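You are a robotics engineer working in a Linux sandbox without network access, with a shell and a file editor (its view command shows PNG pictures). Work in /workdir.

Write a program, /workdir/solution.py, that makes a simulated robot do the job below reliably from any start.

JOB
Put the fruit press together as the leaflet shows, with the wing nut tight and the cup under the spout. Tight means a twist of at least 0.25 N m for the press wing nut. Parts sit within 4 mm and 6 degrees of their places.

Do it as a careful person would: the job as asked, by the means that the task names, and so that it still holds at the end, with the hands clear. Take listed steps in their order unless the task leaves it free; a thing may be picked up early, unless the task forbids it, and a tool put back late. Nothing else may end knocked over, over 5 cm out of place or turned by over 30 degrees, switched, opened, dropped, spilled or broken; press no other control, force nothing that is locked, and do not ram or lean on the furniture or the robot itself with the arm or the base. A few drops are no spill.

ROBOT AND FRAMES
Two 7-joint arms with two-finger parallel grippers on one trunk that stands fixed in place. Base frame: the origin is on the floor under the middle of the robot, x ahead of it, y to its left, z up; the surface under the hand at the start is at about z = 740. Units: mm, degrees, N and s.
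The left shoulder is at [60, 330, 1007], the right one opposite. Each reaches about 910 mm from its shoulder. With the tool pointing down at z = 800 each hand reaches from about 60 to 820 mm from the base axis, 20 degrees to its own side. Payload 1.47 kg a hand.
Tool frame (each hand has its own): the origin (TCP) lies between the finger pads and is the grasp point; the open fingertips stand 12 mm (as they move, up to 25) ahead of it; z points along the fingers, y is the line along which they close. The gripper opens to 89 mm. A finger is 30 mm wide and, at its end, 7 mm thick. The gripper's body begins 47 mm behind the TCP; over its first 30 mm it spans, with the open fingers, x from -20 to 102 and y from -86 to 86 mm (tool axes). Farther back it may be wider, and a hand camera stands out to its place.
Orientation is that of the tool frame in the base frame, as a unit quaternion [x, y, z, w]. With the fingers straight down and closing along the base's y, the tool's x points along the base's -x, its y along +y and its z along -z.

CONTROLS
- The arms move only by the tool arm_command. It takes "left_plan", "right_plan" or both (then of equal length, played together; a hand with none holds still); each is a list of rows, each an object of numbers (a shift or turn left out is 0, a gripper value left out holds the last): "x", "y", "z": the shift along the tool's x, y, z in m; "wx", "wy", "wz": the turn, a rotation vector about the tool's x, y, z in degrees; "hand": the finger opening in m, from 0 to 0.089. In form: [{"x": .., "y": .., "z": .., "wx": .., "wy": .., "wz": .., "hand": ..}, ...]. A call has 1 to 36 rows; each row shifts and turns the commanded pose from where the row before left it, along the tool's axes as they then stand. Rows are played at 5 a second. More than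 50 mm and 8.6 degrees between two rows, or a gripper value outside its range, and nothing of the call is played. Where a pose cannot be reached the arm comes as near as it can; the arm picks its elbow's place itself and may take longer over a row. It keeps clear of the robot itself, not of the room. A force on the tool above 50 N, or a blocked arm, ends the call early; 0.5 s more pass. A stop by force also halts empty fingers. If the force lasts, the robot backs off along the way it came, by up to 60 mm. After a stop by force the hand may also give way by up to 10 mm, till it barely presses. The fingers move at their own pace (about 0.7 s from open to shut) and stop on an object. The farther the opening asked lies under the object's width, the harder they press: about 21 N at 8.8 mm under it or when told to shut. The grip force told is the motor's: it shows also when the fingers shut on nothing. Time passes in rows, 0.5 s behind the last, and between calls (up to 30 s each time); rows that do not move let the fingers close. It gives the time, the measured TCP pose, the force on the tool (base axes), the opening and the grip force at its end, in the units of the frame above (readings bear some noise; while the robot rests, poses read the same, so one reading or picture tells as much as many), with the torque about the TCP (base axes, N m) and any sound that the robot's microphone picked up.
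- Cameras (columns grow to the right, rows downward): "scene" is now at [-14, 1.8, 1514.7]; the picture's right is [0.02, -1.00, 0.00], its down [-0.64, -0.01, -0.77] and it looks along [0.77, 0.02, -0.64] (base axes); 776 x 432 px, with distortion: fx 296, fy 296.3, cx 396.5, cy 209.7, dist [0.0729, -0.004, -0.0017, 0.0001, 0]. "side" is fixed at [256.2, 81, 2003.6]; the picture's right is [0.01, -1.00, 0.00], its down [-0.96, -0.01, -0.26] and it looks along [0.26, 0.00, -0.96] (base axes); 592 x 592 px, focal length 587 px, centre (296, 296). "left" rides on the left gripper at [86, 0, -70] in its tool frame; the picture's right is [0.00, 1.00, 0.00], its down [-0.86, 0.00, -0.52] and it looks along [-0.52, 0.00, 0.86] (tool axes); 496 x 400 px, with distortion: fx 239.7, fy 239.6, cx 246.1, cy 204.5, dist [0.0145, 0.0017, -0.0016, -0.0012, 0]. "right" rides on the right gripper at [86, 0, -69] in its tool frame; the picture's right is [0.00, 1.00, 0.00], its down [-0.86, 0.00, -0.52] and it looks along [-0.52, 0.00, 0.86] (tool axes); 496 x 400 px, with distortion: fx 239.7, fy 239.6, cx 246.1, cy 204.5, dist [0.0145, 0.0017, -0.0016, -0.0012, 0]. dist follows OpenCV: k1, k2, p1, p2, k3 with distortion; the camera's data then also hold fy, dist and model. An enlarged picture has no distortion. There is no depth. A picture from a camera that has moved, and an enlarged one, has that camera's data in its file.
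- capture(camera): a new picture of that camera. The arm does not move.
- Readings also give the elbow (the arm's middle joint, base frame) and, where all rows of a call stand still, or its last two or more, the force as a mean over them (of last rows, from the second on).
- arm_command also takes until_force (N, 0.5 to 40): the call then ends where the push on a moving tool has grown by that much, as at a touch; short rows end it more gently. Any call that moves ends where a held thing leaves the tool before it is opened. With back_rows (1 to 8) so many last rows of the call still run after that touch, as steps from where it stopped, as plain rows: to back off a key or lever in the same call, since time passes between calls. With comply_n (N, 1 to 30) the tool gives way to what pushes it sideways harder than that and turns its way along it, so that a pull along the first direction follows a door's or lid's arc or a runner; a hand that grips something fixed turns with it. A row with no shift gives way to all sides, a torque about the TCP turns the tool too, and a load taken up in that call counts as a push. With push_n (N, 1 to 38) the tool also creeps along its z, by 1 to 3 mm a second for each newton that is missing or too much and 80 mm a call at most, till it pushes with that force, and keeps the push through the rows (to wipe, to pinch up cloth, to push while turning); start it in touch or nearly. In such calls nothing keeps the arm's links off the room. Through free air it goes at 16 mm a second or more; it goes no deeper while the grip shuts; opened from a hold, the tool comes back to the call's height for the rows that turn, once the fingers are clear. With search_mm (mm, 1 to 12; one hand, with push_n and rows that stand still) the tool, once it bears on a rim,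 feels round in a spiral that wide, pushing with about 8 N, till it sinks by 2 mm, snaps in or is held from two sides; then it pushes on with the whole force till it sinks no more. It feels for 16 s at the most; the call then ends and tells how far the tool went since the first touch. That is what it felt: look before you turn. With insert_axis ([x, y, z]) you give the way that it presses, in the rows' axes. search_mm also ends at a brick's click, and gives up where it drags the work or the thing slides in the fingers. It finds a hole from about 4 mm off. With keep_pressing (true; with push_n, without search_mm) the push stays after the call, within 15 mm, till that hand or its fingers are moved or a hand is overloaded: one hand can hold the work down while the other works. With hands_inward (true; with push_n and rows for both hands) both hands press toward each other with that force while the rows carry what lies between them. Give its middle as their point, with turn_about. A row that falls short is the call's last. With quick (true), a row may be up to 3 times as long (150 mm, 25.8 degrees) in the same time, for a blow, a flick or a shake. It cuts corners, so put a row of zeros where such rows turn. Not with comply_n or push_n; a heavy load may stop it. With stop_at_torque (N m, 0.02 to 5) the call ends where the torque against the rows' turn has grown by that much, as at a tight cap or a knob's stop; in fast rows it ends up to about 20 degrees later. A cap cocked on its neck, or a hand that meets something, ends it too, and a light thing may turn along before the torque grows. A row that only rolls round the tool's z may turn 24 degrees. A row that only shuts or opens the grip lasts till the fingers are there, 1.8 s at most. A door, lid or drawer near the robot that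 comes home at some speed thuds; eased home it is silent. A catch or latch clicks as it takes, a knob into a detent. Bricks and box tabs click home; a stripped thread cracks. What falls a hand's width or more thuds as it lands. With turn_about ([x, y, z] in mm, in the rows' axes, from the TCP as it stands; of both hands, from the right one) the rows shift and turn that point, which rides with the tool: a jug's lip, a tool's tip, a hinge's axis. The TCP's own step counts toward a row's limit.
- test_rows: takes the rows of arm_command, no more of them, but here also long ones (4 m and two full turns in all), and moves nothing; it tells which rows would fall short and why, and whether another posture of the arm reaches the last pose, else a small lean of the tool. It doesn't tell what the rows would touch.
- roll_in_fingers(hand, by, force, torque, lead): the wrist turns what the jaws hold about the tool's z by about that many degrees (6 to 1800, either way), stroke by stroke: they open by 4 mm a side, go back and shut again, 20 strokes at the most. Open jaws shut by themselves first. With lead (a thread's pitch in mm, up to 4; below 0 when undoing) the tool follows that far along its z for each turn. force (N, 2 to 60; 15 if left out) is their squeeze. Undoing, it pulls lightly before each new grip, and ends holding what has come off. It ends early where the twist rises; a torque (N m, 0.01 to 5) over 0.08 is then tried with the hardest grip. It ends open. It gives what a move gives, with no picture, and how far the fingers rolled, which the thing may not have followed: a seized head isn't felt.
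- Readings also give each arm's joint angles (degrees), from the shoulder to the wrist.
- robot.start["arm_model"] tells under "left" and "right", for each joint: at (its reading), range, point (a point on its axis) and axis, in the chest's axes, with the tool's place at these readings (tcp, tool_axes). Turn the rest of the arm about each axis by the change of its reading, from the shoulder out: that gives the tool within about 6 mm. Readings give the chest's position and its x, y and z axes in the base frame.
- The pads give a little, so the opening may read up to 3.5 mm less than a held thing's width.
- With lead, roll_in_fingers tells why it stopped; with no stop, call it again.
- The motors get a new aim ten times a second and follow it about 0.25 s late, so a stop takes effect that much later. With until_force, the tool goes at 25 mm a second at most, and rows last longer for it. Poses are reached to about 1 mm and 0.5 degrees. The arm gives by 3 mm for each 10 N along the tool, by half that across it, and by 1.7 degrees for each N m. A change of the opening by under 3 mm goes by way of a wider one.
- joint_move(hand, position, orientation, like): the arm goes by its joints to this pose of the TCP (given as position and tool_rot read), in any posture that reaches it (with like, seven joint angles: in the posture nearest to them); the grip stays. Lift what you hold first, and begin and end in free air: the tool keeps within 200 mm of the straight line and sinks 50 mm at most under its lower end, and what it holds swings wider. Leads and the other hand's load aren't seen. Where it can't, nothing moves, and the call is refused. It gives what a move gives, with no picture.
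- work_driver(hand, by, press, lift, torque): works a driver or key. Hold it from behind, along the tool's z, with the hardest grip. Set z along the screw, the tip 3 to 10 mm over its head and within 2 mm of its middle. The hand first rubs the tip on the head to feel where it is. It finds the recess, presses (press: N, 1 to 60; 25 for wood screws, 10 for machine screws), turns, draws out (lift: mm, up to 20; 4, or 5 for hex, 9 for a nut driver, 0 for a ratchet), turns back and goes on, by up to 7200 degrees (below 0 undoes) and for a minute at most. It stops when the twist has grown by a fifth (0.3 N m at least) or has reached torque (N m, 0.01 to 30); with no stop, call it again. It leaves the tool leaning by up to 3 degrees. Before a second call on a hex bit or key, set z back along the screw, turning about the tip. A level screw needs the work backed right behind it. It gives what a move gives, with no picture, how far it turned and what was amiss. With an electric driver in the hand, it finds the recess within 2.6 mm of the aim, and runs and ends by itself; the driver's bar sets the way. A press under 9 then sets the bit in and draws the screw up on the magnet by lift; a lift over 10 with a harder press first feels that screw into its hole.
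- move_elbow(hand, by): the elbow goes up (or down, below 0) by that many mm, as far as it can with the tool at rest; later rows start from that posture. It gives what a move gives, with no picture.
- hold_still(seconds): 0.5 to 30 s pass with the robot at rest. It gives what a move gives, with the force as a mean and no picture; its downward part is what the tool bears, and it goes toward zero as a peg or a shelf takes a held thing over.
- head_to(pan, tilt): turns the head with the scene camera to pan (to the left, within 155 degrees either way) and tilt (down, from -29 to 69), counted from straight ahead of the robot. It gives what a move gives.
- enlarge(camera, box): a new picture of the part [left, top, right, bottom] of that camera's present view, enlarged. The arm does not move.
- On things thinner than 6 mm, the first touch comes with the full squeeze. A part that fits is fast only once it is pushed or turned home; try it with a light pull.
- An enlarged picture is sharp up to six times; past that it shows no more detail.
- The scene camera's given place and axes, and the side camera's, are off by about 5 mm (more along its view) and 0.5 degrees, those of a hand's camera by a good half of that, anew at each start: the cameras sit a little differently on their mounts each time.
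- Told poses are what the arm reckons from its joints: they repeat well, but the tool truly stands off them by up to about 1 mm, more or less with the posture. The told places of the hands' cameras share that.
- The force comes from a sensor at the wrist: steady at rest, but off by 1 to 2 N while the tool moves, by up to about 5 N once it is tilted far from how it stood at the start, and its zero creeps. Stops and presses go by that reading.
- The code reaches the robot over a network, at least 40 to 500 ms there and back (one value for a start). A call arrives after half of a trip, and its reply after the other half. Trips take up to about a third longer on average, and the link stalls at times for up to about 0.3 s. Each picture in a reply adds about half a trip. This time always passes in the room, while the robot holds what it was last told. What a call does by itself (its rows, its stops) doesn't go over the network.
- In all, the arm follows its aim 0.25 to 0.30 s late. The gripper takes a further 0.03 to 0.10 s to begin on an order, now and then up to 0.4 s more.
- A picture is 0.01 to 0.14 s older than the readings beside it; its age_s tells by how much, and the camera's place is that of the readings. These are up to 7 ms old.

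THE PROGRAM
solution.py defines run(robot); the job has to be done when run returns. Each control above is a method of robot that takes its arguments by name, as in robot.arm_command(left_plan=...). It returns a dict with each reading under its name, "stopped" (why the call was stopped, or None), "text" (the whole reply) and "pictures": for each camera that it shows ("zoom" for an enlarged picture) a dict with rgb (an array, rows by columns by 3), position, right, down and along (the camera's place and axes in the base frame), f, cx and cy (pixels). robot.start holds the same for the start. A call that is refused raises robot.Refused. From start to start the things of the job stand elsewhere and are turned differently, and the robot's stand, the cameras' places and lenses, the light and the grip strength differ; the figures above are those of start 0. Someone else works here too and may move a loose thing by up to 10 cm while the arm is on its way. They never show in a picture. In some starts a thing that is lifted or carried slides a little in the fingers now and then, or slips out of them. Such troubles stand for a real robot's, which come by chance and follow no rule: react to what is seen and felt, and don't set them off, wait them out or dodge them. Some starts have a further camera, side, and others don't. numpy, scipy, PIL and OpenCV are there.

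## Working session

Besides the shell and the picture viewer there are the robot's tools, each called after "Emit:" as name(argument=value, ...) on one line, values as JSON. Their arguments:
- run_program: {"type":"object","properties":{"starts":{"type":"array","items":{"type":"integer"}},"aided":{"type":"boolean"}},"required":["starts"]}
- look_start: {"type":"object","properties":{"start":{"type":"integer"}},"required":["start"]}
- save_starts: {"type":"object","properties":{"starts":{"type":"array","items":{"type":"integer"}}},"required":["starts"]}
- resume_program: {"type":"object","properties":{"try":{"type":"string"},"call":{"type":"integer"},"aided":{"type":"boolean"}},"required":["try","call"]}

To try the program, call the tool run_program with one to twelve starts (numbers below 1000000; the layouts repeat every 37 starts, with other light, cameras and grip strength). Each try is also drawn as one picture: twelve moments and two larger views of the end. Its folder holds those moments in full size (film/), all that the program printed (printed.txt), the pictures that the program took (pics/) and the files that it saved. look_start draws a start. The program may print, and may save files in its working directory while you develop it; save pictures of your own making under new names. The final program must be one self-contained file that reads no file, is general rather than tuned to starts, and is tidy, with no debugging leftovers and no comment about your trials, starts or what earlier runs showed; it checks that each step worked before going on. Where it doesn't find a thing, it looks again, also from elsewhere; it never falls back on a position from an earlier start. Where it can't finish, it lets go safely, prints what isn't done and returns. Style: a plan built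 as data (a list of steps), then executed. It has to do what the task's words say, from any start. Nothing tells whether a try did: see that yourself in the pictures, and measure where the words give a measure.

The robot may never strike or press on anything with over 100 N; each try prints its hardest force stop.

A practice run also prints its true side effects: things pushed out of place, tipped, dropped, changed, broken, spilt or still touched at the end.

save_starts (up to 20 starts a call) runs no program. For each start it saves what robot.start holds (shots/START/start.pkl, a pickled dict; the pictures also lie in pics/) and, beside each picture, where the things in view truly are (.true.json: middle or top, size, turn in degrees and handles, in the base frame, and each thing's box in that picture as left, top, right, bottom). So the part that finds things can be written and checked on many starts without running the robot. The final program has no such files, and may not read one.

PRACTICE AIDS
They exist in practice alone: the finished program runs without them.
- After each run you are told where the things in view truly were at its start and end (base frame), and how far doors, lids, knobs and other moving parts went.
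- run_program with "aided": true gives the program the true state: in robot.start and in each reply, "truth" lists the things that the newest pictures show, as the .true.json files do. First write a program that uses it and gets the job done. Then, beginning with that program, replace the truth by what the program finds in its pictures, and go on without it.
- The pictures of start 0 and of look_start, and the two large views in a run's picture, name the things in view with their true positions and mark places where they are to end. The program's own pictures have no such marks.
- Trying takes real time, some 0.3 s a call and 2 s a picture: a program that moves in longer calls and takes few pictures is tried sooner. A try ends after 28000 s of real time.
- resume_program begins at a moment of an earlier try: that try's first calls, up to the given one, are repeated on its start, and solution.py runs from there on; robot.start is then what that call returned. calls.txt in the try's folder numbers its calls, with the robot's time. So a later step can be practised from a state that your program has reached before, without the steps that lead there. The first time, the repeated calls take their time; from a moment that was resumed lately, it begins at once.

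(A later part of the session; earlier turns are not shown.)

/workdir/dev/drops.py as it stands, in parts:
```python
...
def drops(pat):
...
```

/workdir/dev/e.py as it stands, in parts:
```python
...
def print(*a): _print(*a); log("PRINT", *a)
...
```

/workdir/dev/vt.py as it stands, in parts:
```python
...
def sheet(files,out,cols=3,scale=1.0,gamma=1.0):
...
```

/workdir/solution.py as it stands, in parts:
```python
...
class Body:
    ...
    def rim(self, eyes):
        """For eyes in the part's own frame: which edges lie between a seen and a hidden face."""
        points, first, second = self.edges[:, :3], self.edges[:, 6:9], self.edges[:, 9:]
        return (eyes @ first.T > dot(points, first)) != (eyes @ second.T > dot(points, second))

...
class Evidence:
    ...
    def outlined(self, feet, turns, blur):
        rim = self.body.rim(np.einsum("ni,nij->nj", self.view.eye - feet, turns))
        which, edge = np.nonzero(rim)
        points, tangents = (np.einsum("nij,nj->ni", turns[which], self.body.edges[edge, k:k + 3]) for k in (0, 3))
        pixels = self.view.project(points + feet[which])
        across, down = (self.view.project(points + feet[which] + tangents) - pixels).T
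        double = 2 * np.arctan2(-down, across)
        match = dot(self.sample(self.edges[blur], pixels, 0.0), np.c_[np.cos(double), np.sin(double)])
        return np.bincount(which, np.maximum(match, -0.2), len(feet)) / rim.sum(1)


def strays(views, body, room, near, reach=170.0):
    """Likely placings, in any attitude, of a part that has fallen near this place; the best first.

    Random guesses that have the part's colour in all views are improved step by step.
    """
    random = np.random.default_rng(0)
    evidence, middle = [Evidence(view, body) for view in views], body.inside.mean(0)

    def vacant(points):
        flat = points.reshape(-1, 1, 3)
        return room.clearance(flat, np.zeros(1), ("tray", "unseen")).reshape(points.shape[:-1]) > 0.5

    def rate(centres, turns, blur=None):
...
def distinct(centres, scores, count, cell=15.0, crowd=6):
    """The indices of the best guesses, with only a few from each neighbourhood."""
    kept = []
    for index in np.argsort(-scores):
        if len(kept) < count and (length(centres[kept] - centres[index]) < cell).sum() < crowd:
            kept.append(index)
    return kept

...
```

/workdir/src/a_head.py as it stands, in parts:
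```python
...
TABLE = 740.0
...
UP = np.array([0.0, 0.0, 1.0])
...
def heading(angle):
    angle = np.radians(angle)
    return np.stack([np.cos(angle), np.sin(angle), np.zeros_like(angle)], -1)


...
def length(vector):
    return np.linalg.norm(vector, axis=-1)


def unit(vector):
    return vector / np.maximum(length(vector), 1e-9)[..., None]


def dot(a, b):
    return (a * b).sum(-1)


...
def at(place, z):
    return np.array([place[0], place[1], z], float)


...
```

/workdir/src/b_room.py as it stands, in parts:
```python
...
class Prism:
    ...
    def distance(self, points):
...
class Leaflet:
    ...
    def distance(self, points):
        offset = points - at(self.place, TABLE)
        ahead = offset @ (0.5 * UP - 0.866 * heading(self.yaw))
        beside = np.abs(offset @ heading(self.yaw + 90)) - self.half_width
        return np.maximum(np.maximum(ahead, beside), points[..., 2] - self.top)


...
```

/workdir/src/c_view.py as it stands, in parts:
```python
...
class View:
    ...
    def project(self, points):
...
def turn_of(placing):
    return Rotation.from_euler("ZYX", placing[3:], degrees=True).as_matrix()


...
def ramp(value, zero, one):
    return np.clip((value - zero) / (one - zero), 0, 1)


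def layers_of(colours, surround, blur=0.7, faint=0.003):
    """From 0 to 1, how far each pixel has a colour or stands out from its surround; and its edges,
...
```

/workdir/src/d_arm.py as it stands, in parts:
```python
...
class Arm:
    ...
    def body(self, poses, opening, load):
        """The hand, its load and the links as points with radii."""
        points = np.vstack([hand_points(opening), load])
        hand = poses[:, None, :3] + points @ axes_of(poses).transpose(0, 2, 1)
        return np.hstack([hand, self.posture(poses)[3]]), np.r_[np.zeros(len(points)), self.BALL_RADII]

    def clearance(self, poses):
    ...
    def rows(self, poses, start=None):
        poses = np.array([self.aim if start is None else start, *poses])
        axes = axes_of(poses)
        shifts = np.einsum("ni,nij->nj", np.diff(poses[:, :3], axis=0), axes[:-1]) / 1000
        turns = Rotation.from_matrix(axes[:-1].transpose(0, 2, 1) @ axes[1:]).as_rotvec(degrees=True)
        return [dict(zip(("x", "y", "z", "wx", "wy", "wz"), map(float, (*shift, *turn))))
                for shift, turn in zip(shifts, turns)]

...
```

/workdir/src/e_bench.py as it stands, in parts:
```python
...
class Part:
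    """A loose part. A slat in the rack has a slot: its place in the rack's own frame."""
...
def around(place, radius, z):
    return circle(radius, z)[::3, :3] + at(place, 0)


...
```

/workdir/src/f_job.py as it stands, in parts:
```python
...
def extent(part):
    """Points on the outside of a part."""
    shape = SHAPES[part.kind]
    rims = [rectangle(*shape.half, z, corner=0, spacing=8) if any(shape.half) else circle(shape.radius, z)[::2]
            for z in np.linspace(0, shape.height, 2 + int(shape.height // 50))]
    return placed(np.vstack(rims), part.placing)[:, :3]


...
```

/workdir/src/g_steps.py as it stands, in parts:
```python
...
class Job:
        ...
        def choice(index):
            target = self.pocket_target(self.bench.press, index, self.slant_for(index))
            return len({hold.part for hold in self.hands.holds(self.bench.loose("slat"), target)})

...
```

```bash
cd /workdir && cat src/g_steps.py dev/e.py dev/drop.py dev/drops.py dev/log.py dev/st.py dev/sub.py
```

```text
# ---------------------------------------------------------------------------- the steps

class Job:
    """The steps of the job. Each may be called again after trouble, and then does what is left."""
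    FIRST_TURN = 130.0
    FREE_RUN = 2100.0
    TIGHT = 0.55

    def __init__(self, robot):
        self.bench = Bench(robot)
        self.room, self.hands = self.bench.room, Hands(self.bench)
        self.stack_top = TRAY_FLOOR
        self.empty_pockets = list(range(12))
        self.wings = self.mark = self.cup_offset = None
        self.nut_turned = 0.0

    def press_for(self, arm):
        """The press as this arm has measured it."""
        return self.bench.press if arm.press is None else arm.press

    def recover(self, attempt):
        """Empties the hands and, unless the trouble was a first and slight one, looks round anew."""
        lost = self.hands.empty()
        if self.bench.rack is None or not (lost or attempt > 1):
            return
        if self.stack_top == TRAY_FLOOR and not lost:
            self.bench.find_press()
        self.bench.measure_press()
        if self.stack_top > TRAY_FLOOR:
            self.bench.follow_press()
        self.bench.survey()

    def look_around(self):
        if self.bench.rack is None:
            self.bench.find_press()
        self.bench.measure_press()
        self.bench.survey()
        if self.bench.missing():
            raise Trouble(f"not in sight: {', '.join(self.bench.missing())}")

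    def thread(self, kind, left):
        """Puts a plate, spacer or washer over the spindle, so that so many of its kind are left."""
        def target(press):
            return Target(at(press, self.stack_top), [(SPINDLE_TOP + 14 - self.stack_top) * UP],
                          ignore=("tray", "stack"))

        if self.bench.wanted[kind] > left:
            arm = self.hands.fetch(kind, target(self.bench.press))
            self.hands.insert(self.hands.bring(target(self.press_for(arm))), 8, 16)
            self.stack_top += SHAPES[kind].height
            self.bench.wanted[kind] -= 1
            self.room.things["stack"] = [Prism(self.bench.press, self.stack_top, 26)]
            self.hands.release(20, SPINDLE_TOP + 30 - self.stack_top)

    # ---- the slats

    @staticmethod
    def pocket(press, index):
        """The placing of a slat in this pocket, counted anticlockwise from the spout."""
        out = press[3] + 30 * index
        return placing_of(press[:3] + POCKET_RADIUS * heading(out), TRAY_FLOOR, out + 90)

    def pocket_target(self, press, index, slant, gate=(0, 0, 0)):
        """The way into a pocket, from a gate: outward, along and up from just over its mouth."""
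        placing, above = self.pocket(press, index), (POCKET_TOP + 14 - TRAY_FLOOR) * UP
        along = heading(placing[3])
        shift = gate[0] * heading(placing[3] - 90) + gate[1] * along + gate[2] * UP
        return Target(placing[:3], [above, above + shift], placing[3] + np.array([0, 180]),
                      ("spindle", "stack", "basket"), -slant * along)

    def slant_for(self, index):
        """How far a slat has to lean inward for a hand to reach this pocket."""
        for slant in (0.0, 2.0, 4.0):
            target = self.pocket_target(self.bench.press, index, slant)
            holds = itertools.product(self.bench.arms, grips_for("slat"))
            if any(target.rate(arm, grip)[0] > 2 for arm, grip in holds):
                return slant
        return 6.0

    def next_pocket(self):
        """Of the present half of the ring, the first pocket that the fewest slats can reach."""
        def choice(index):
            target = self.pocket_target(self.bench.press, index, self.slant_for(index))
            return len({hold.part for hold in self.hands.holds(self.bench.loose("slat"), target)})

        return min((index for index in self.empty_pockets if index // 6 == self.empty_pockets[0] // 6), key=choice)

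    def stand_slat(self, left):
        """Stands a slat in a pocket, so that so many pockets are left empty."""
        if len(self.empty_pockets) == left:
            return
        if not self.bench.loose("slat"):
            raise Trouble("no slat is in sight")
        if len(self.empty_pockets) == 12:
            self.bench.locate_rack(self.bench.by_distance(self.bench.rack)[0])
        index = self.next_pocket()
        slant = self.slant_for(index)
        stands = [self.pocket(self.bench.press, other) for other in self.empty_pockets if other != index]
        arm = self.hands.fetch("slat", self.pocket_target(self.bench.press, index, slant), stands)
        press, grip = self.press_for(arm), self.hands.hold.grip
        for gate in ((0, 0, 100), (10, 34, 0), (10, -34, 0), (38, 0, 0), (0, 0, 0)):
            target = self.pocket_target(press, index, slant, gate)
            merit, yaw = target.rate(arm, grip)
            if merit > 0 and arm.clearance(grip.pose(target.foot + target.shifts[-1], yaw, target.tilt)[None])[0] > 9:
                break
        seat = self.hands.bring(target)
        if arm.feel(moved(seat, target.shifts[0]), 4):
            arm.move(moved(seat, target.shifts[-1]))
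            raise Trouble("the slat meets something on its way to the pocket")
        self.hands.insert(seat, 6, 14)
        self.hands.release(9, 28)
        if self.bench.measure_slat(arm, self.pocket(press, index)) is None:
            raise Trouble("the slat does not stand in its pocket")
        self.empty_pockets.remove(index)
        self.room.things["basket"].append(SHAPES["slat"].solid(self.pocket(self.bench.press, index)))

    def fit_hoop(self):
        def target(press):
            return Target(at(press, HOOP_FOOT), [(SPINDLE_TOP + 16 - HOOP_FOOT) * UP],
                          ignore=("spindle", "stack", "basket"), most_lean=5)

        if self.bench.wanted["hoop"]:
            arm = self.hands.fetch("hoop", target(self.bench.press))
            self.hands.insert(self.hands.bring(target(self.press_for(arm))), 10, 9)
            self.bench.wanted["hoop"] = 0
            self.room.things["basket"] = [SHAPES["hoop"].solid(placing_of(self.bench.press, HOOP_FOOT))]
            self.hands.release(9, 60)

    # ---- the wing nut

    def start_nut(self):
        """Sets the nut on the spindle and turns it till it holds against a pull."""
        def target(press):
            return Target(at(press, NUT_START), [18 * UP], ignore=("spindle", "stack"), turn=-self.FIRST_TURN)

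        if not self.bench.wanted["nut"]:
            return
        arm = self.hands.fetch("nut", target(self.bench.press))
        press, grip = self.press_for(arm), self.hands.hold.grip
        seat = self.hands.bring(target(press))
        for searched in (False, True):
            arm.feel(moved(seat, -4 * UP), 4, step=2.5)
            if searched:
                arm.search(6, 6)
            self.hands.check_hold()
            foot = at(press[:2] + (arm.aim - seat)[:2], arm.pose[2] - grip.offset[2] - 1.5)
            poses = [grip.pose(foot - turn * PITCH / 360 * UP, seat[3] - turn)
                     for turn in np.linspace(0, self.FIRST_TURN, 18)]
            jammed = arm.play(poses, stop_at_torque=0.3)
            if not jammed and arm.feel(moved(arm.aim, 7 * UP), 5, step=2):
                self.wings, self.nut_turned = arm.aim[3], self.FIRST_TURN
                self.bench.wanted["nut"] = 0
                self.room.things["nut"] = [SHAPES["nut"].solid(placing_of(press, NUT_START))]
                return self.hands.release(14, Fork.LIFT)
            arm.play([moved(pose, 3 * UP) for pose in poses[::-1] if pose[3] >= arm.aim[3]] + [moved(seat, 8 * UP)])
        arm.move(moved(seat, 18 * UP))
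        raise Trouble("the nut does not take on the thread")

    def tighten_nut(self):
        """Drives the nut down, half a turn a stroke, and turns it tight."""
        arm = self.bench.use(self.bench.by_distance(self.bench.press)[0])
        fork, tight = Fork(arm, self.press_for(arm)), False
        for _ in range(20):
            if not fork.straddle(self.wings):
                self.wings += 90
                continue
            wings = arm.aim[3] + fork.PLAY / 2
            tight = fork.drive(self.FREE_RUN - self.nut_turned, self.TIGHT)
            self.wings = arm.aim[3] + fork.PLAY
            self.nut_turned += wings - self.wings
            fork.back_off()
            if tight:
                break
        fork.leave()
        if not tight:
            raise Trouble("the nut does not get tight")
        if self.nut_turned < (NUT_START - NUT_SEAT - 3) / PITCH * 360:
            raise Trouble("the nut jams before it is down")

    # ---- the cup

    def set_cup(self):
        """Sets the cup on the board before the spout and slides it under."""
        out = heading(self.bench.press[3])

        def target(foot):
            return Target(at(foot, BOARD_TOP), [24 * out, 24 * out + 30 * UP], ignore=("board",))

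        if self.bench.wanted["cup"]:
            expected = target(self.bench.press[:3] + CUP_DISTANCE * out)
            hold = self.hands.choose("cup", expected)
            self.mark = self.bench.locate_mark(hold.arm)
            self.hands.take(hold)
            self.slide_cup(hold.arm, target(self.mark))
        if length(self.cup_offset) > 3.5:
            raise Trouble("the cup is not on its ring")

    def slide_cup(self, arm, target):
        seat = self.hands.bring(target)
        arm.feel(moved(seat, target.shifts[0] - 5 * UP), 2, step=2.5)
        seat[2] = arm.pose[2] + 1.2
        arm.move(moved(seat, target.shifts[0]))
        if arm.feel(seat, 4):
            arm.move(moved(seat, target.shifts[0]), moved(seat, target.shifts[1]))
            raise Trouble("the cup does not go under the spout")
        arm.feel(moved(seat, -4 * UP), 2, step=1.5)
        self.bench.wanted["cup"] = 0
        self.room.things["cup"] = [SHAPES["cup"].solid(self.mark)]
        seat[2] = arm.pose[2]
        self.hands.release(26, 40)
        for _ in range(2):
            self.cup_offset = self.bench.offset(arm, "cup", self.mark)
            if not 2 < length(self.cup_offset) < 12:
                return
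            arm.feel(moved(seat, self.cup_offset), 4)
            arm.grip(0)
            arm.feel(seat, 6)
            arm.grip(80)
            arm.move(moved(seat, 40 * UP))
        self.cup_offset = self.bench.offset(arm, "cup", self.mark)

    def clear_hands(self):
        self.hands.empty()
        for arm in self.bench.arms:
            arm.park()


# ---------------------------------------------------------------------------- the plan

@dataclass
class Step:
    name: str
    action: Callable
    arguments: tuple = ()


PLAN = [
    Step("find the press and its parts", Job.look_around),
    Step("put the pressing plate on the spindle", Job.thread, ("plate", 0)),
    *(Step(f"put spacer {number} on the spindle", Job.thread, ("spacer", 3 - number)) for number in (1, 2, 3)),
    *(Step(f"stand slat {number} in its pocket", Job.stand_slat, (12 - number,)) for number in range(1, 13)),
    Step("fit the hoop over the slats", Job.fit_hoop),
    Step("put the washer on the spindle", Job.thread, ("washer", 0)),
    Step("start the wing nut", Job.start_nut),
    Step("tighten the wing nut", Job.tighten_nut),
    Step("slide the cup under the spout", Job.set_cup),
]
LAST_STEP = Step("take the hands away", Job.clear_hands)
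ATTEMPTS = 5


def carry_out(job, step):
    for attempt in range(ATTEMPTS):
        try:
            if attempt:
                job.recover(attempt)
            step.action(job, *step.arguments)
            return True
        except Trouble as trouble:
            print(f"{step.name}: {trouble}")
    return False


def run(robot):
    job = Job(robot)
    left = list(itertools.dropwhile(lambda step: carry_out(job, step), PLAN))
    if not carry_out(job, LAST_STEP):
        left.append(LAST_STEP)
    print("Not done: " + "; ".join(step.name for step in left) if left else "The press is put together.")
_bring = Hands.bring
def bring(self, target):
    seat = _bring(self, target); arm = self.hold.arm
    pts = arm.pose[:3] + np.vstack([arm.load, arm.load + [10, 10, 0], arm.load - [10, 10, 0]]) @ axes_of(arm.pose).T
    if INHAND:
        arm.look(pts); _pk.dump((arm.load, self.hold.grip.offset, self.hold.part.kind, arm.mount, arm.pose), open("h%03d.pkl" % Link.n, "wb"))
        mid = (arm.pose[:3] + arm.load @ axes_of(arm.pose).T); mid = (mid.max(0) + mid.min(0)) / 2
        near = sorted(LAST[0].get("truth") or [], key=lambda t: length(np.array(t["centre"]) - mid))[:1]
        for t in near: log("   INHAND", self.hold.part.kind, t["name"], ((t["centre"] - mid) @ turn_of(placing_of((0, 0), 0, arm.pose[3]))).round(1), "tilt", t["tilt"])
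    return seat
Hands.bring = bring
INHAND = False
_leave = Fork.leave
def leave(self):
    _leave(self); self.arm.look(); log("   NUTPIC", self.middle, self.arm.mount)
Fork.leave = leave
_release = Hands.release
def release(self, spare, rise):
    h = self.hold; _release(self, spare, rise)
    if h.part.kind in ("hoop", "nut") or h.part.kind in ("plate", "washer") and rise > 50: h.arm.look(); log("   AFTER", h.part.kind, h.arm.press, h.arm.mount)
Hands.release = release
_print = print
def print(*a): _print(*a); log("PRINT", *a)
def run(robot):
    job = Job(robot) if STATE is None else load_state(robot)
    for k, step in enumerate(PLAN + [LAST_STEP]):
        if k < getattr(job, "done", 0): continue
        log("==", step.name); t = _tm.time()
        try: ok = carry_out(job, step)
        except Exception as e: print("CRASH", step.name, repr(e)); log(_tb.format_exc()); return
        if not ok: print("GAVE UP", step.name); return
        job.done = k + 1; log("real %.0f" % (_tm.time() - t)); save_state(job)
    job.bench.link.picture("scene", View(job.bench.link.picture("scene"), job.bench.head_mount).box_round(np.vstack([around(job.bench.press, 180, z) for z in (740, 990)])))
class Dropped(Exception): pass
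RNG = np.random.default_rng(); PLANNED = [None]; JOB = [None]; STAGE = ["lift"]
_play = Arm.play
def play(self, poses, opening=None, **o):
    hold = JOB[0].hands.hold
    if hold is None or PLANNED[0] is None or PLANNED[0] != STAGE[0]: return _play(self, poses, opening, **o)
    poses = np.array(poses); k = int(RNG.integers(len(poses) if STAGE[0] == "travel" else max(1, len(poses) - 3)))
    lead = max(0, k - 30)
    if lead: _play(self, poses[:lead]); poses = poses[lead:]; k -= lead
    part = poses[:k + 3]; rows = self.rows(part); rows[min(k + 1, len(rows) - 1)]["hand"] = min(hold.grip.width + 8, 89) / 1000
    self.link.call("arm_command", **{self.side + "_plan": rows}, **o); self.aim = self.pose; PLANNED[0] = None
    self.opening = hold.grip.width + 8; self.load = NO_LOAD; JOB[0].hands.hold = None
    raise Dropped(self, hold.part.kind, STAGE[0], part[min(k, len(part) - 1)])
Arm.play = play
_bring = Hands.bring
def bring(self, target):
    STAGE[0] = "travel"; seat = _bring(self, target); STAGE[0] = "lower"; return seat
Hands.bring = bring
def shoot(job, arm, kind, stage, pose):
    b = job.bench; arm.move(moved(arm.aim, max(20, 1010 - arm.aim[2]) * UP)); first = Link.n; out = bearing(pose[:3] - arm.shoulder); pics = []
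    for turn in (-115, 0, 115):
        try: arm.travel(arm.vantage(around(pose, 75, 770), 1030, out + turn), 89)
        except Trouble as t: log("  ", t); continue
        arm.look(); pics.append(Link.n)
    log("DROP", kind, stage, pose[:3].round(), arm.side, pics); job.dropped = (kind, pose, arm.side, pics); save_state(job)
def run(robot):
    job = JOB[0] = Job(robot); job.look_around(); mode = MODE(robot)
    for step in PLAN[1:17] if mode == "slat" else PLAN[1:5] + PLAN[17:20] + PLAN[21:]:
        slat = step.action is Job.stand_slat; STAGE[0] = "lift"; log("==", step.name)
        PLANNED[0] = RNG.choice(["travel"] * 7 + ["lower"]) if (mode != "slat" or slat and step.arguments[0] % 2 == 0) else None
        try:
            if slat:
                job.empty_pockets = job.empty_pockets[:step.arguments[0] + 1]; step.action(job, -1)
            else: step.action(job, *step.arguments)
        except Dropped as d:
            shoot(job, *d.args)
            if not slat: job.bench.wanted[d.args[1]] -= 1
        except Trouble as t:
            log("TROUBLE", t)
            try: job.hands.empty()
            except Trouble: return
MODE = lambda robot: "round"
# exec after st.py: drops(pattern) yields dict(run, kind, stage, pose, job, views, truth, call)
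import re,os
def drops(pat):
    for d in sorted(_g.glob(pat)):
        L=open(d+'/log.txt').read(); known=[]
        for m in re.finditer(r'DROP (\w+) (\w+) \[(.*?)\] (\w+) \[(.*?)\]\nSTATE (\d+)',L):
            job=load_job(d+'/state_%s.pkl'%m.group(6)); arm=[a for a in job.bench.arms if a.side==m.group(4)][0]
            V=[LV(d+'/p%03d.pkl'%int(n),arm.mount) for n in m.group(5).split(',') if n]
            T={}
            for v in V:
                for t in v.p['truth'] or []: T[(t['name'],tuple(np.round(np.array(t['centre'])/4)))]=t
            b=job.bench; solids=[s.place for s in b.room.things['basket']]+[p.placing for p in b.loose('slat')]
            new=[t for t in T.values() if 'slat' in t['name'] and all(length(np.array(t['centre'])-(s[:3]+57.5*UP))>9 for s in solids) and all(length(np.array(t['centre'])-k)>9 for k in known)]
            old=list(known); known+=[np.array(t['centre']) for t in new]
            yield dict(run=d[5:],kind=m.group(1),stage=m.group(2),pose=np.array(m.group(3).split(),float),job=job,arm=arm,views=V,truth=new,call=int(m.group(6)),old=old,all=list(T.values()))

# ======== dev only
import pickle as _pk, time as _tm
_logf = open('log.txt', 'w', buffering=1)
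def log(*a): _logf.write(" ".join(map(str, a)) + "\n")
_call = Link.call
LAST = [None]
def _logged(self, control, **a):
    r = _call(self, control, **a)
    Link.n = getattr(Link, "n", 0) + 1; LAST[0] = r
    for k, p in r.get("pictures", {}).items():
        q = dict(p); q["cam"] = a.get("camera"); q["truth"] = r.get("truth"); q["readings"] = {k: v for k, v in self.readings.items() if k not in ("pictures", "text", "truth", "arm_model")}
        _pk.dump(q, open("p%03d.pkl" % Link.n, "wb"))
    if control == "arm_command":
        h = "left" if "left_plan" in a else "right"
        e = Rotation.from_quat(r[h + "_tool_rot"]).as_euler("ZYX", degrees=True); e[2] = wrap(e[2] - 180)
        extra = [l for l in r["text"].split("\n") if not l.startswith(("left", "right", "time_s", "chest", "head", "stopped in"))]
        log("  #%d t%.0f %s n%d %s p%s e%s F%s M%s w%s %s %s" % (Link.n, r["time_s"], h[0], len(a[h + "_plan"]), {k[:7]: v for k, v in a.items() if "plan" not in k and k != "insert_axis"} or "", r[h + "_position"], e.round(1), r[h + "_force"], r[h + "_moment"], r[h + "_grip_width"], (r["stopped"] or "").replace("the force on the tool changed by as much as was asked; the commanded pose now", "TOUCH@").split("@")[0].replace("stopped in ", "").replace(" (right hand)", "").replace(" (left hand)", "")[:200], extra or ""))
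    else:
        log("  #%d %s %s" % (Link.n, control, {k: np.round(v).tolist() if k in ("position", "pan") else v for k, v in a.items() if k not in ("orientation", "like")}), *([r["stopped"]] if r.get("stopped") else []))
    return r
Link.call = _logged
np.set_printoptions(suppress=True, linewidth=200, precision=2)
import sys as _sys, types as _ty, io as _io, base64 as _b64, zlib as _zl, traceback as _tb
def _register():
    m = _ty.ModuleType("sol"); m.__dict__.update(globals()); _sys.modules["sol"] = m
    for v in list(globals().values()):
        if isinstance(v, type) and v.__module__ in (__name__, "builtins", "sol") and v.__name__ in globals() and getattr(v, "__qualname__", "") not in dir(__builtins__) and not v.__module__.startswith(("scipy", "coll")):
            try: v.__module__ = "sol"
            except TypeError: pass
def save_state(job):
    _register(); link = job.bench.link; robot, readings = link.robot, link.readings; link.robot = link.readings = None
    ims = [a.lens.image for a in job.bench.arms]
    for a in job.bench.arms: a.lens.image = None
    try: _pk.dump(job, open("state_%d.pkl" % Link.n, "wb"))
    finally: link.robot, link.readings = robot, readings
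    log("STATE", Link.n)
def load_state(robot):
    _register(); job = _pk.loads(_zl.decompress(_b64.b64decode(STATE))); Link.n = STATE_N
    job.bench.link.robot, job.bench.link.readings = robot, robot.start
    for a in job.bench.arms: log("resumed off", (a.pose - a.aim).round(1)); a.aim = a.pose
    return job
def truth(job, *names):
    for t in job.bench.link.readings.get("truth", []):
        if any(n in t.get("name", "") for n in names): log("   truth", t)
_fit, _best_fit = fit, best_fit
def best_fit(view, outline, guess, *a):
    global fit
    keep, fit = fit, _fit
    r = _best_fit(view, outline, guess, *a); fit = keep
    log("   fit", outline.__name__, r[0][:6].round(1), "moved", (r[0] - guess)[:4].round(1), "share %.2f" % r[1]); return r
def fit(views, outline, guess, *a, **k):
    r = _fit(views, outline, guess, *a, **k); log("   fit", outline.__name__, r[0][:6].round(1), "moved", (r[0] - guess)[:4].round(1), "share %.2f" % r[1]); return r
# exec: load_job(statefile) gives a Job offline
exec(open('/workdir/dev/lib.py').read())
class _U(pickle.Unpickler):
    def find_class(s,m,n): return globals()[n] if m=='sol' else super().find_class(m,n)
def load_job(f): return _U(open(f,'rb')).load()
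def sub(f,a,b,n=1):
    f='/workdir/'+f; s=open(f).read(); assert s.count(a)==n,(f,a,s.count(a)); open(f,'w').write(s.replace(a,b))
def cut(f,a,b,new):
    "replace from the start of a up to the start of b"
    f='/workdir/'+f; s=open(f).read(); assert s.count(a)==1,(f,a,s.count(a)); i=s.index(a); j=s.index(b,i) if b else len(s); open(f,'w').write(s[:i]+new+s[j:])
```

```bash
cd /workdir && cat tmp/dr.py tmp/dr3.py dev/lib.py; grep -h "^DROP\|TROUBLE" runs/025*/log.txt; ls runs | tail -22
```

```text
exec(open('/workdir/dev/st.py').read()); exec(open('/workdir/dev/drops.py').read())
ims=[]
for k,d in enumerate(drops('runs/024*')):
    p=d['job'].bench.press
    print(k,d['run'][4:],d['call'],d['stage'],'z%d r%d'%(d['pose'][2],length((d['pose']-p[:3])[:2])),len(d['views']),[(t['centre'][2],'tilt',t['tilt'],'went',round(length((t['centre']-d['pose'])[:2])),'r',round(length((t['centre']-p[:3])[:2]))) for t in d['truth']])
    if d['truth']:
        c=np.array(d['truth'][-1]['centre']); v=min(d['views'],key=lambda v:length(v.project(c)-[246,150])); u=v.project(c); h=110/v.grain(c); s=250/(2*h)
        im=cv2.warpAffine((255*(v.rgb[:,:,::-1]/255.)**0.7).astype('u1'),np.array([[s,0,125-s*u[0]],[0,s,125-s*u[1]]]),(250,250),flags=cv2.INTER_CUBIC)
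        cv2.putText(im,str(k),(4,20),0,.7,(0,255,0),2); ims.append(im)
print(d['all'][3])
sheet(ims,'tmp/s.png',6)
exec(open('/workdir/dev/st.py').read()); exec(open('/workdir/dev/drops.py').read())
import time
D=list(drops('runs/024*')); body=BODIES['slat']
for k,d in list(enumerate(D))[int(sys.argv[1])::2]:
    room=d['job'].room; t=time.time()
    S=strays(d['views'],body,room,d['pose']); out=[]
    T=[np.array(t['centre']) for t in d['all'] if 'slat' in t['name']]; N=[np.array(t['centre']) for t in d['truth']]
    for i,(s,p) in enumerate(S[:3]):
        q,sh,_=fit(d['views'],body.outline,p,(2,2,2,3,3,3),(3,1.5,1)); c=q[:3]+turn_of(q)@(57.5*UP)
        e=min((c-x for x in T),key=length); new=N and min(length(c-x) for x in N)<8; old=d['old'] and min(length(c-x) for x in d['old'])<8
        out.append('%.2f/%.2f %s'%(s,sh,'NEW%s'%e.round(0) if new else 'prev' if old else 'known' if length(e)<8 else 'x%d'%length(e)))
    print(k,len(N),' | '.join(out),flush=True)
import glob as _g, pickle, sys, json
for _f in sorted(_g.glob('/workdir/src/[a-z]_*.py')): exec(compile(open(_f).read(), _f, 'exec'))
sys.path.insert(0,'/workdir/dev')
from vt import sheet
np.set_printoptions(suppress=True, linewidth=200, precision=2)
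def LV(f, mount=None):
    p=pickle.load(open(f,'rb')); v=View(p,mount); v.rgb=p['rgb']; v.p=p; return v
def draw(v, edges, k=1, col=(0,255,0)):
    im=(255*(v.rgb[:,:,::-1]/255.)**0.7).astype('u1'); im=cv2.resize(im,None,fx=k,fy=k,interpolation=cv2.INTER_CUBIC)
    for u in v.project(edges[:,:3]):
        if np.abs(u).max()<3000: cv2.circle(im,(int(round(((u[0]+.5)*k-.5)*16)),int(round(((u[1]+.5)*k-.5)*16))),14,col,-1,cv2.LINE_AA,4)
    return im
DROP plate lower [619. 164. 960.] right [50, 52, 54]
DROP spacer lower [619. 164. 937.] right [66, 68, 70]
DROP spacer travel [442. 144. 817.] left [84, 86, 88]
DROP spacer travel [531. -24. 944.] left [101, 103, 105]
DROP hoop lower [ 586. -194.  797.] right [120, 122, 124]
DROP washer lower [621. 174. 887.] left [141, 143, 145]
DROP nut travel [445. 371. 835.] left [156, 158, 160]
DROP cup travel [617.   0. 836.] left [173, 175, 177]
DROP plate lower [402. 280. 920.] right [67, 69, 71]
DROP spacer travel [359. 187. 987.] right [82, 84, 86]
DROP spacer travel [384.  75. 990.] right [97, 99, 101]
DROP spacer travel [545. 190. 873.] left [115, 117, 119]
DROP hoop lower [413. 356. 974.] left [132, 134, 136]
TROUBLE the right hand did not arrive: it fell short
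DROP nut travel [ 325.  467. 1001.] left [156, 158, 161]
DROP cup travel [438.  15. 835.] right [177, 179, 181]
DROP plate travel [390. -80. 966.] right [47, 49, 51]
TROUBLE the fingers met something on their way to the spacer
TROUBLE the fingers met something on their way to the spacer
DROP spacer travel [400.  -4. 986.] right [74, 76, 78]
DROP hoop travel [491. -32. 976.] right [89, 91, 93]
DROP washer travel [440. 578. 881.] left [107, 109, 111]
DROP nut travel [335. 255. 945.] left [122, 124, 127]
DROP cup travel [278.  72. 837.] left [140, 142, 145]
TROUBLE the plate has been moved
021_start5
021_start9
022_start41
022_start44
022_start47
022_start55
023_start39
023_start40
023_start43
023_start45
023_start48
023_start50
024_start38
024_start51
024_start52
024_start53
024_start54
024_start56
025_start74
025_start76
025_start77
025_start79
```

```bash
cd /workdir && cat > tmp/dr4.py <<'E'
exec(open('/workdir/dev/st.py').read()); exec(open('/workdir/dev/drops.py').read())
ims=[]
for k,d in enumerate(drops('runs/025*')):
    v=d['views'][len(d['views'])//2]
    im=(255*(v.rgb[:,:,::-1]/255.)**0.7).astype('u1')[:300]
    im=cv2.resize(im,None,fx=.75,fy=.75,interpolation=cv2.INTER_AREA)
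    cv2.putText(im,'%d %s'%(k,d['kind']),(4,20),0,.6,(0,255,0),2); ims.append(im)
sheet(ims,'tmp/s.png',4)
E
python3 tmp/dr4.py
```

```text
(no output)
```

View /workdir/tmp/s.png

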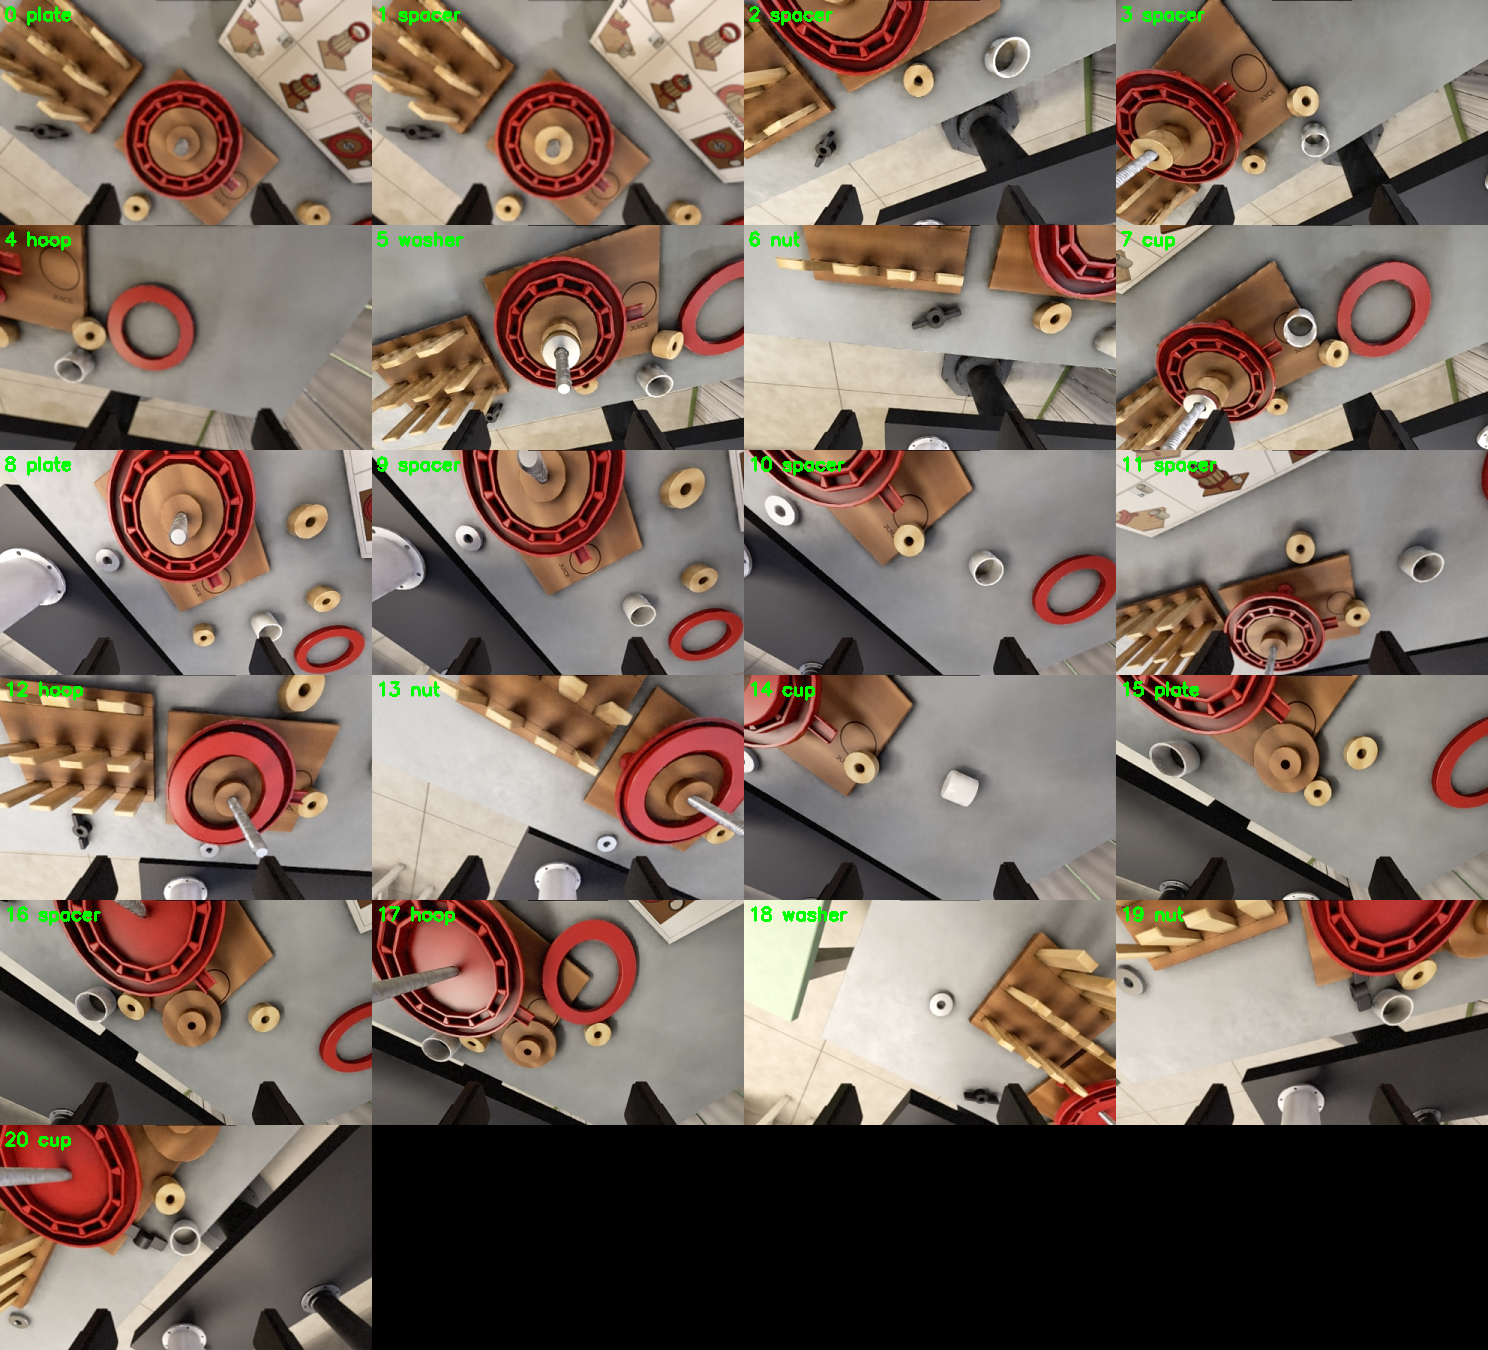

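```bash
cd /workdir && cat > src/c_zz_strays.py <<'E'


# ---------------------------------------------------------------------------- fallen parts

def block(half_x, half_y, low, high):
    """A block's edge points, one a row: point, tangent and the normals of the two faces."""
    half, axes, rows = np.array([half_x, half_y, (high - low) / 2]), np.eye(3), []
    for along, first, second in ((0, 1, 2), (1, 2, 0), (2, 0, 1)):
        for a, b in itertools.product((axes[first], -axes[first]), (axes[second], -axes[second])):
            count = math.ceil(half[along] / 5)
            for share in (2 * np.arange(count) + 1) / count - 1:
                point = (a + b) * (half - 0.3) + share * half * axes[along] + (low + high) / 2 * UP
                rows.append([*point, *axes[along], *a, *b])
    return np.array(rows)


def cylinder(radius, low, high):
    """The same for a cylinder or, with a radius below 0, for a hole."""
    rows, sign = [], np.sign(radius)
    for angle in range(0, 360, 15 if abs(radius) > 12 else 30):
        out, edge = sign * heading(angle), abs(radius) * heading(angle)
        rows += [[*edge + z * UP, *heading(angle + 90), *out, *way * UP] for z, way in ((low, -1), (high, 1))]
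        if radius > 0 and high - low > 20:
            rows += [[*edge + z * UP, *UP, *heading(angle - 7.5), *heading(angle + 7.5)]
                     for z in np.linspace(low, high, 5)[1:-1]]
    return np.array(rows)


def rings(radius, *heights):
    return np.vstack([radius * heading(np.arange(0, 360, 36)) + z * UP for z in heights])


@dataclass
class Body:
    """How a part looks in any attitude: its colour, points just inside it, and its edges."""
    colour: str
    inside: np.ndarray
    edges: np.ndarray
    reversible: bool = False

    def rim(self, eyes):
        """For eyes in the part's own frame: which edges lie between a seen and a hidden face."""
        points, first, second = self.edges[:, :3], self.edges[:, 6:9], self.edges[:, 9:]
        first_seen, second_seen = eyes @ first.T > dot(points, first), eyes @ second.T > dot(points, second)
        deep_in_hole = (dot(points, first) < 0) & first_seen
        return (first_seen != second_seen) & ~deep_in_hole

    def outline(self, eye):
        edges = self.edges[self.rim(eye)]
        across = unit(np.cross(edges[:, 3:6], edges[:, :3] - eye))
        return np.c_[edges[:, :6], across, np.zeros_like(across)]


WINGS = block(45.5, 4.5, 8.7, 30.5)
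BODIES = {
    "slat": Body("pale", np.array([(x, 0, z) for x in (-11, 0, 11) for z in np.linspace(4, 111, 8)]),
                 block(14.5, 5, 0, 115), True),
    "spacer": Body("pale", rings(21, 5, 25), np.vstack([cylinder(26, 0, 30), cylinder(-7.2, 0, 30)]), True),
    "plate": Body("wood", np.vstack([rings(51, 6), rings(19, 35)]),
                  np.vstack([cylinder(57, 0, 15), cylinder(25, 40, 40)[1::2], cylinder(-7.4, 0, 40)])),
    "hoop": Body("red", np.vstack([rings(64, 6), rings(77, 6)]),
                 np.vstack([cylinder(83, 0, 14.5), cylinder(-58, 0, 14.5)])),
    "washer": Body("grey", rings(17, 6), np.vstack([cylinder(22.7, 0, 11.5), cylinder(-8, 0, 12)]), True),
    "cup": Body("grey", rings(23, 5, 47), np.vstack([cylinder(27, 0, 52), cylinder(-23.5, 52, 52)[1::2]])),
    "nut": Body("dark", np.array([*rings(12, 4), *((x, 0, z) for x in (-40, -26, 26, 40) for z in (14, 26))]),
                np.vstack([cylinder(16.4, 0, 24.3), WINGS[np.abs(WINGS[:, 0]) > 18]])),
}


class Evidence:
    """Rates many placings of a body at once against one view, which may show known parts too."""
    BLURS = (3.0, 1.5, 0.8)

    def __init__(self, view, body, known):
        self.view, self.body = view, body
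        unknown = np.ones(view.image.shape[:2], np.float32)
        for points in known:
            cv2.fillConvexPoly(unknown, cv2.convexHull(view.project(points).round().astype(np.int32)), 0.0)
        colour = layers_of(view.image, 70)[body.colour]
        self.colour = cv2.GaussianBlur(np.minimum(colour, MASK + unknown), (0, 0), 1.0)
        self.edges = {}
        for blur in self.BLURS:
            layers = layers_of(view.image, 70, blur, 0.03 / blur ** 2)
            self.edges[blur] = np.dstack([layers["square"], layers["skew"]])

    def sample(self, layer, pixels, outside):
        cells = np.clip(pixels.round().astype(int), 0, self.view.size - 1)
        values = layer[cells[..., 1], cells[..., 0]]
        values[np.abs(cells - pixels).max(-1) > 1] = outside
        return values

    def coloured(self, points):
        return self.sample(self.colour, self.view.project(points), 0.4)

    def outlined(self, feet, turns, blur):
        rim = self.body.rim(np.einsum("ni,nij->nj", self.view.eye - feet, turns))
        which, edge = np.nonzero(rim)
        points, tangents = (np.einsum("nij,nj->ni", turns[which], self.body.edges[edge, k:k + 3]) for k in (0, 3))
        pixels = self.view.project(points + feet[which])
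        across, down = (self.view.project(points + feet[which] + tangents) - pixels).T
        double = 2 * np.arctan2(-down, across)
        match = dot(self.sample(self.edges[blur], pixels, 0.0), np.c_[np.cos(double), np.sin(double)])
        return np.bincount(which, np.maximum(match, -0.2), len(feet)) / rim.sum(1)


MASK = 0.5


def strays(views, body, room, known, near, reach=170.0):
    """Likely placings, in any attitude, of a part that has fallen near this place; the best first.

    Random guesses that have the part's colour in all views are improved step by step.
    """
    random = np.random.default_rng(0)
    evidence, middle = [Evidence(view, body, known) for view in views], body.inside.mean(0)

    def gaps(points, *ignore):
        return room.clearance(points.reshape(-1, 1, 3), np.zeros(1), ("unseen", *ignore)).reshape(points.shape[:-1])

    def rate(centres, turns, blur=None):
        turns = turns.as_matrix()
        feet = centres - turns @ middle
        points = feet[:, None] + body.inside @ turns.transpose(0, 2, 1)
        score = np.mean([each.coloured(points) for each in evidence], axis=(0, 2))
        free = gaps(points, "tray")
        borne = np.minimum(free, room.things["tray"][0].distance(points)).min(1)
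        score *= (free > 0.5).mean(1) ** 2 * (1 - ramp(borne, 8, 30))
        return score if blur is None else score * np.mean([each.outlined(feet, turns, blur) for each in evidence], 0)

    seeds = at(near, TABLE) + random.uniform((-reach, -reach, 4), (reach, reach, 240), (500000, 3))
    seeds = seeds[np.mean([each.coloured(seeds) for each in evidence], axis=0) > 0.6]
    seeds = seeds[(gaps(seeds, "tray") > 0.5) & (gaps(seeds) < 30)]
    if not len(seeds):
        return []
    angles = np.c_[random.uniform(0, 360, 60000), 90 * random.integers(0, 2, (60000, 2))]
    turns = Rotation.from_euler("ZYX", angles + random.normal(0, 8, angles.shape), degrees=True)
    centres = random.choice(seeds, len(turns)) - turns.apply(random.choice(body.inside, len(turns)) - middle)
    best = np.argsort(-rate(centres, turns))[:15000]
    centres, turns = centres[best], turns[best]
    for blur, count, shift, rounds in zip(Evidence.BLURS, (500, 150, 40), (4.0, 2.0, 0.8), (14, 25, 40)):
        scores = rate(centres, turns, blur)
        best = distinct(centres, scores, count)
        centres, turns, scores = centres[best], turns[best].as_quat(), scores[best]
        for _ in range(rounds):
            size = shift * random.uniform(0.2, 1.2, (len(centres), 8, 1))
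            new_centres = (centres[:, None] + size * random.normal(0, (0.7, 0.7, 1.2), (len(centres), 8, 3)))
            nudges = size * random.normal(0, 60 / body.inside.std(0)[[2, 2, 0]].clip(20), (len(centres), 8, 3))
            new_turns = Rotation.from_quat(np.repeat(turns, 8, 0)) * Rotation.from_rotvec(nudges.reshape(-1, 3), True)
            new_scores = rate(new_centres.reshape(-1, 3), new_turns, blur).reshape(-1, 8)
            pick = new_scores.argmax(1)
            better = np.flatnonzero(new_scores.max(1) > scores)
            centres[better], scores[better] = new_centres[better, pick[better]], new_scores[better, pick[better]]
            turns[better] = new_turns.as_quat()[8 * better + pick[better]]
        turns = Rotation.from_quat(turns)
    return [(scores[k], np.r_[centres[k] - turns[k].apply(middle), turns[k].as_euler("ZYX", degrees=True)])
            for k in distinct(centres, scores, 4, 25, 1)]


def distinct(centres, scores, count, cell=15.0, crowd=6):
    """The indices of the best guesses, with only a few from each neighbourhood."""
    kept = []
    for index in np.argsort(-scores):
        if len(kept) < count and (length(centres[kept] - centres[index]) < cell).sum() < crowd:
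            kept.append(index)
    return kept
E
cat > tmp/dr3.py <<'E'
exec(open('/workdir/dev/st.py').read()); exec(open('/workdir/dev/drops.py').read())
import time
D=list(drops('runs/024*')); body=BODIES['slat']
if len(sys.argv)>2: MASK=float(sys.argv[2])
def known_of(b):
    K=[extent(p) for p in b.parts if p.kind in('slat','spacer')]
    K+=[extent(Part('slat',s.place)) for s in b.room.things['basket']]
    K+=[np.vstack([around(s.place,26,z) for z in (856,s.top)]) for s in b.room.things['stack']]
    return K
for k,d in list(enumerate(D))[int(sys.argv[1])::2]:
    room=d['job'].room; t=time.time()
    S=strays(d['views'],body,room,known_of(d['job'].bench),d['pose']); out=[]
    T=[np.array(t['centre']) for t in d['all'] if 'slat' in t['name']]; N=[np.array(t['centre']) for t in d['truth']]
    for i,(s,p) in enumerate(S[:4]):
        c=p[:3]+turn_of(p)@(57.5*UP)
        e=min((c-x for x in T),key=length); new=N and min(length(c-x) for x in N)<10; old=d['old'] and min(length(c-x) for x in d['old'])<10
        out.append('%.2f %s'%(s,'NEW%s'%e.round(0) if new else 'prev' if old else 'known' if length(e)<10 else 'x%d'%length(e)))
    print(k,len(N),'%.0fs'%(time.time()-t),' | '.join(out),flush=True)
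E
(python3 tmp/dr3.py 0 > tmp/a0 & python3 tmp/dr3.py 1 > tmp/a1; wait); sort -n tmp/a0 tmp/a1
```

```text
0 1 15s 0.50 NEW[ 2.  1. -0.] | 0.32 x25 | 0.20 x25 | 0.19 x61
1 1 14s 0.70 NEW[2. 0. 0.] | 0.42 x32 | 0.29 x60 | 0.19 x52
2 4 10s 0.63 NEW[3. 1. 3.] | 0.51 NEW[1. 0. 5.] | 0.36 x31 | 0.34 x11
3 1 11s 0.40 NEW[ 1. -0.  0.] | 0.16 x22 | 0.15 x70 | 0.14 x35
4 1 10s 0.65 NEW[0. 2. 5.] | 0.41 prev | 0.37 x31 | 0.36 x31
5 1 10s 0.51 x11 | 0.48 NEW[0. 1. 0.] | 0.41 x33
6 1 13s 0.71 prev | 0.50 NEW[ 0.  0. -1.] | 0.45 x31 | 0.43 prev
7 1 12s 0.50 prev | 0.49 x21 | 0.42 x31 | 0.40 x46
8 2 13s 0.77 NEW[1. 0. 0.] | 0.66 NEW[1. 0. 2.] | 0.55 x10 | 0.43 x41
9 1 13s 0.38 NEW[-0.  1.  9.] | 0.16 x22 | 0.15 x63 | 0.14 x35
10 1 13s 0.52 NEW[0. 1. 0.] | 0.32 x35 | 0.23 x55 | 0.17 x63
11 2 13s 0.56 NEW[1. 1. 1.] | 0.41 NEW[-1.  1.  0.] | 0.39 x26 | 0.38 x25
12 1 9s 0.56 prev | 0.40 x15 | 0.38 x23 | 0.34 x32
13 2 10s 0.75 NEW[-0.  3.  2.] | 0.66 NEW[-1.  2.  4.] | 0.51 prev | 0.42 x17
14 2 10s 0.72 prev | 0.65 prev | 0.38 x20 | 0.38 x26
15 1 11s 0.73 NEW[ 1. -1.  1.] | 0.43 x34 | 0.41 x24 | 0.33 x26
16 1 12s 0.60 NEW[ 2. -0.  4.] | 0.33 prev | 0.31 x36 | 0.29 x31
17 2 12s 0.69 NEW[ 1. -2. -0.] | 0.62 NEW[ 1. -0.  0.] | 0.44 x30 | 0.32 x24
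18 1 10s 0.35 x10 | 0.17 x34 | 0.15 x14 | 0.14 x51
19 2 10s 0.84 NEW[-0. -1.  2.] | 0.45 x25 | 0.41 x30 | 0.37 NEW[-1. -1. 10.]
20 2 12s 0.84 prev | 0.66 NEW[-0. -1.  2.] | 0.41 x34 | 0.40 x27
21 1 12s 0.49 NEW[-1. -1. -1.] | 0.32 x26 | 0.23 x30 | 0.20 x44
22 2 12s 0.71 NEW[-1.  0.  4.] | 0.34 x29 | 0.33 x30 | 0.32 x26
23 3 12s 0.51 NEW[4. 1. 9.] | 0.45 prev | 0.40 x34 | 0.36 x26
24 2 12s 0.82 NEW[-1. -0.  1.] | 0.62 NEW[ 1. -1.  1.] | 0.51 prev | 0.44 x29
25 1 12s 0.74 prev | 0.69 NEW[-0. -2.  2.] | 0.59 prev | 0.42 prev
```

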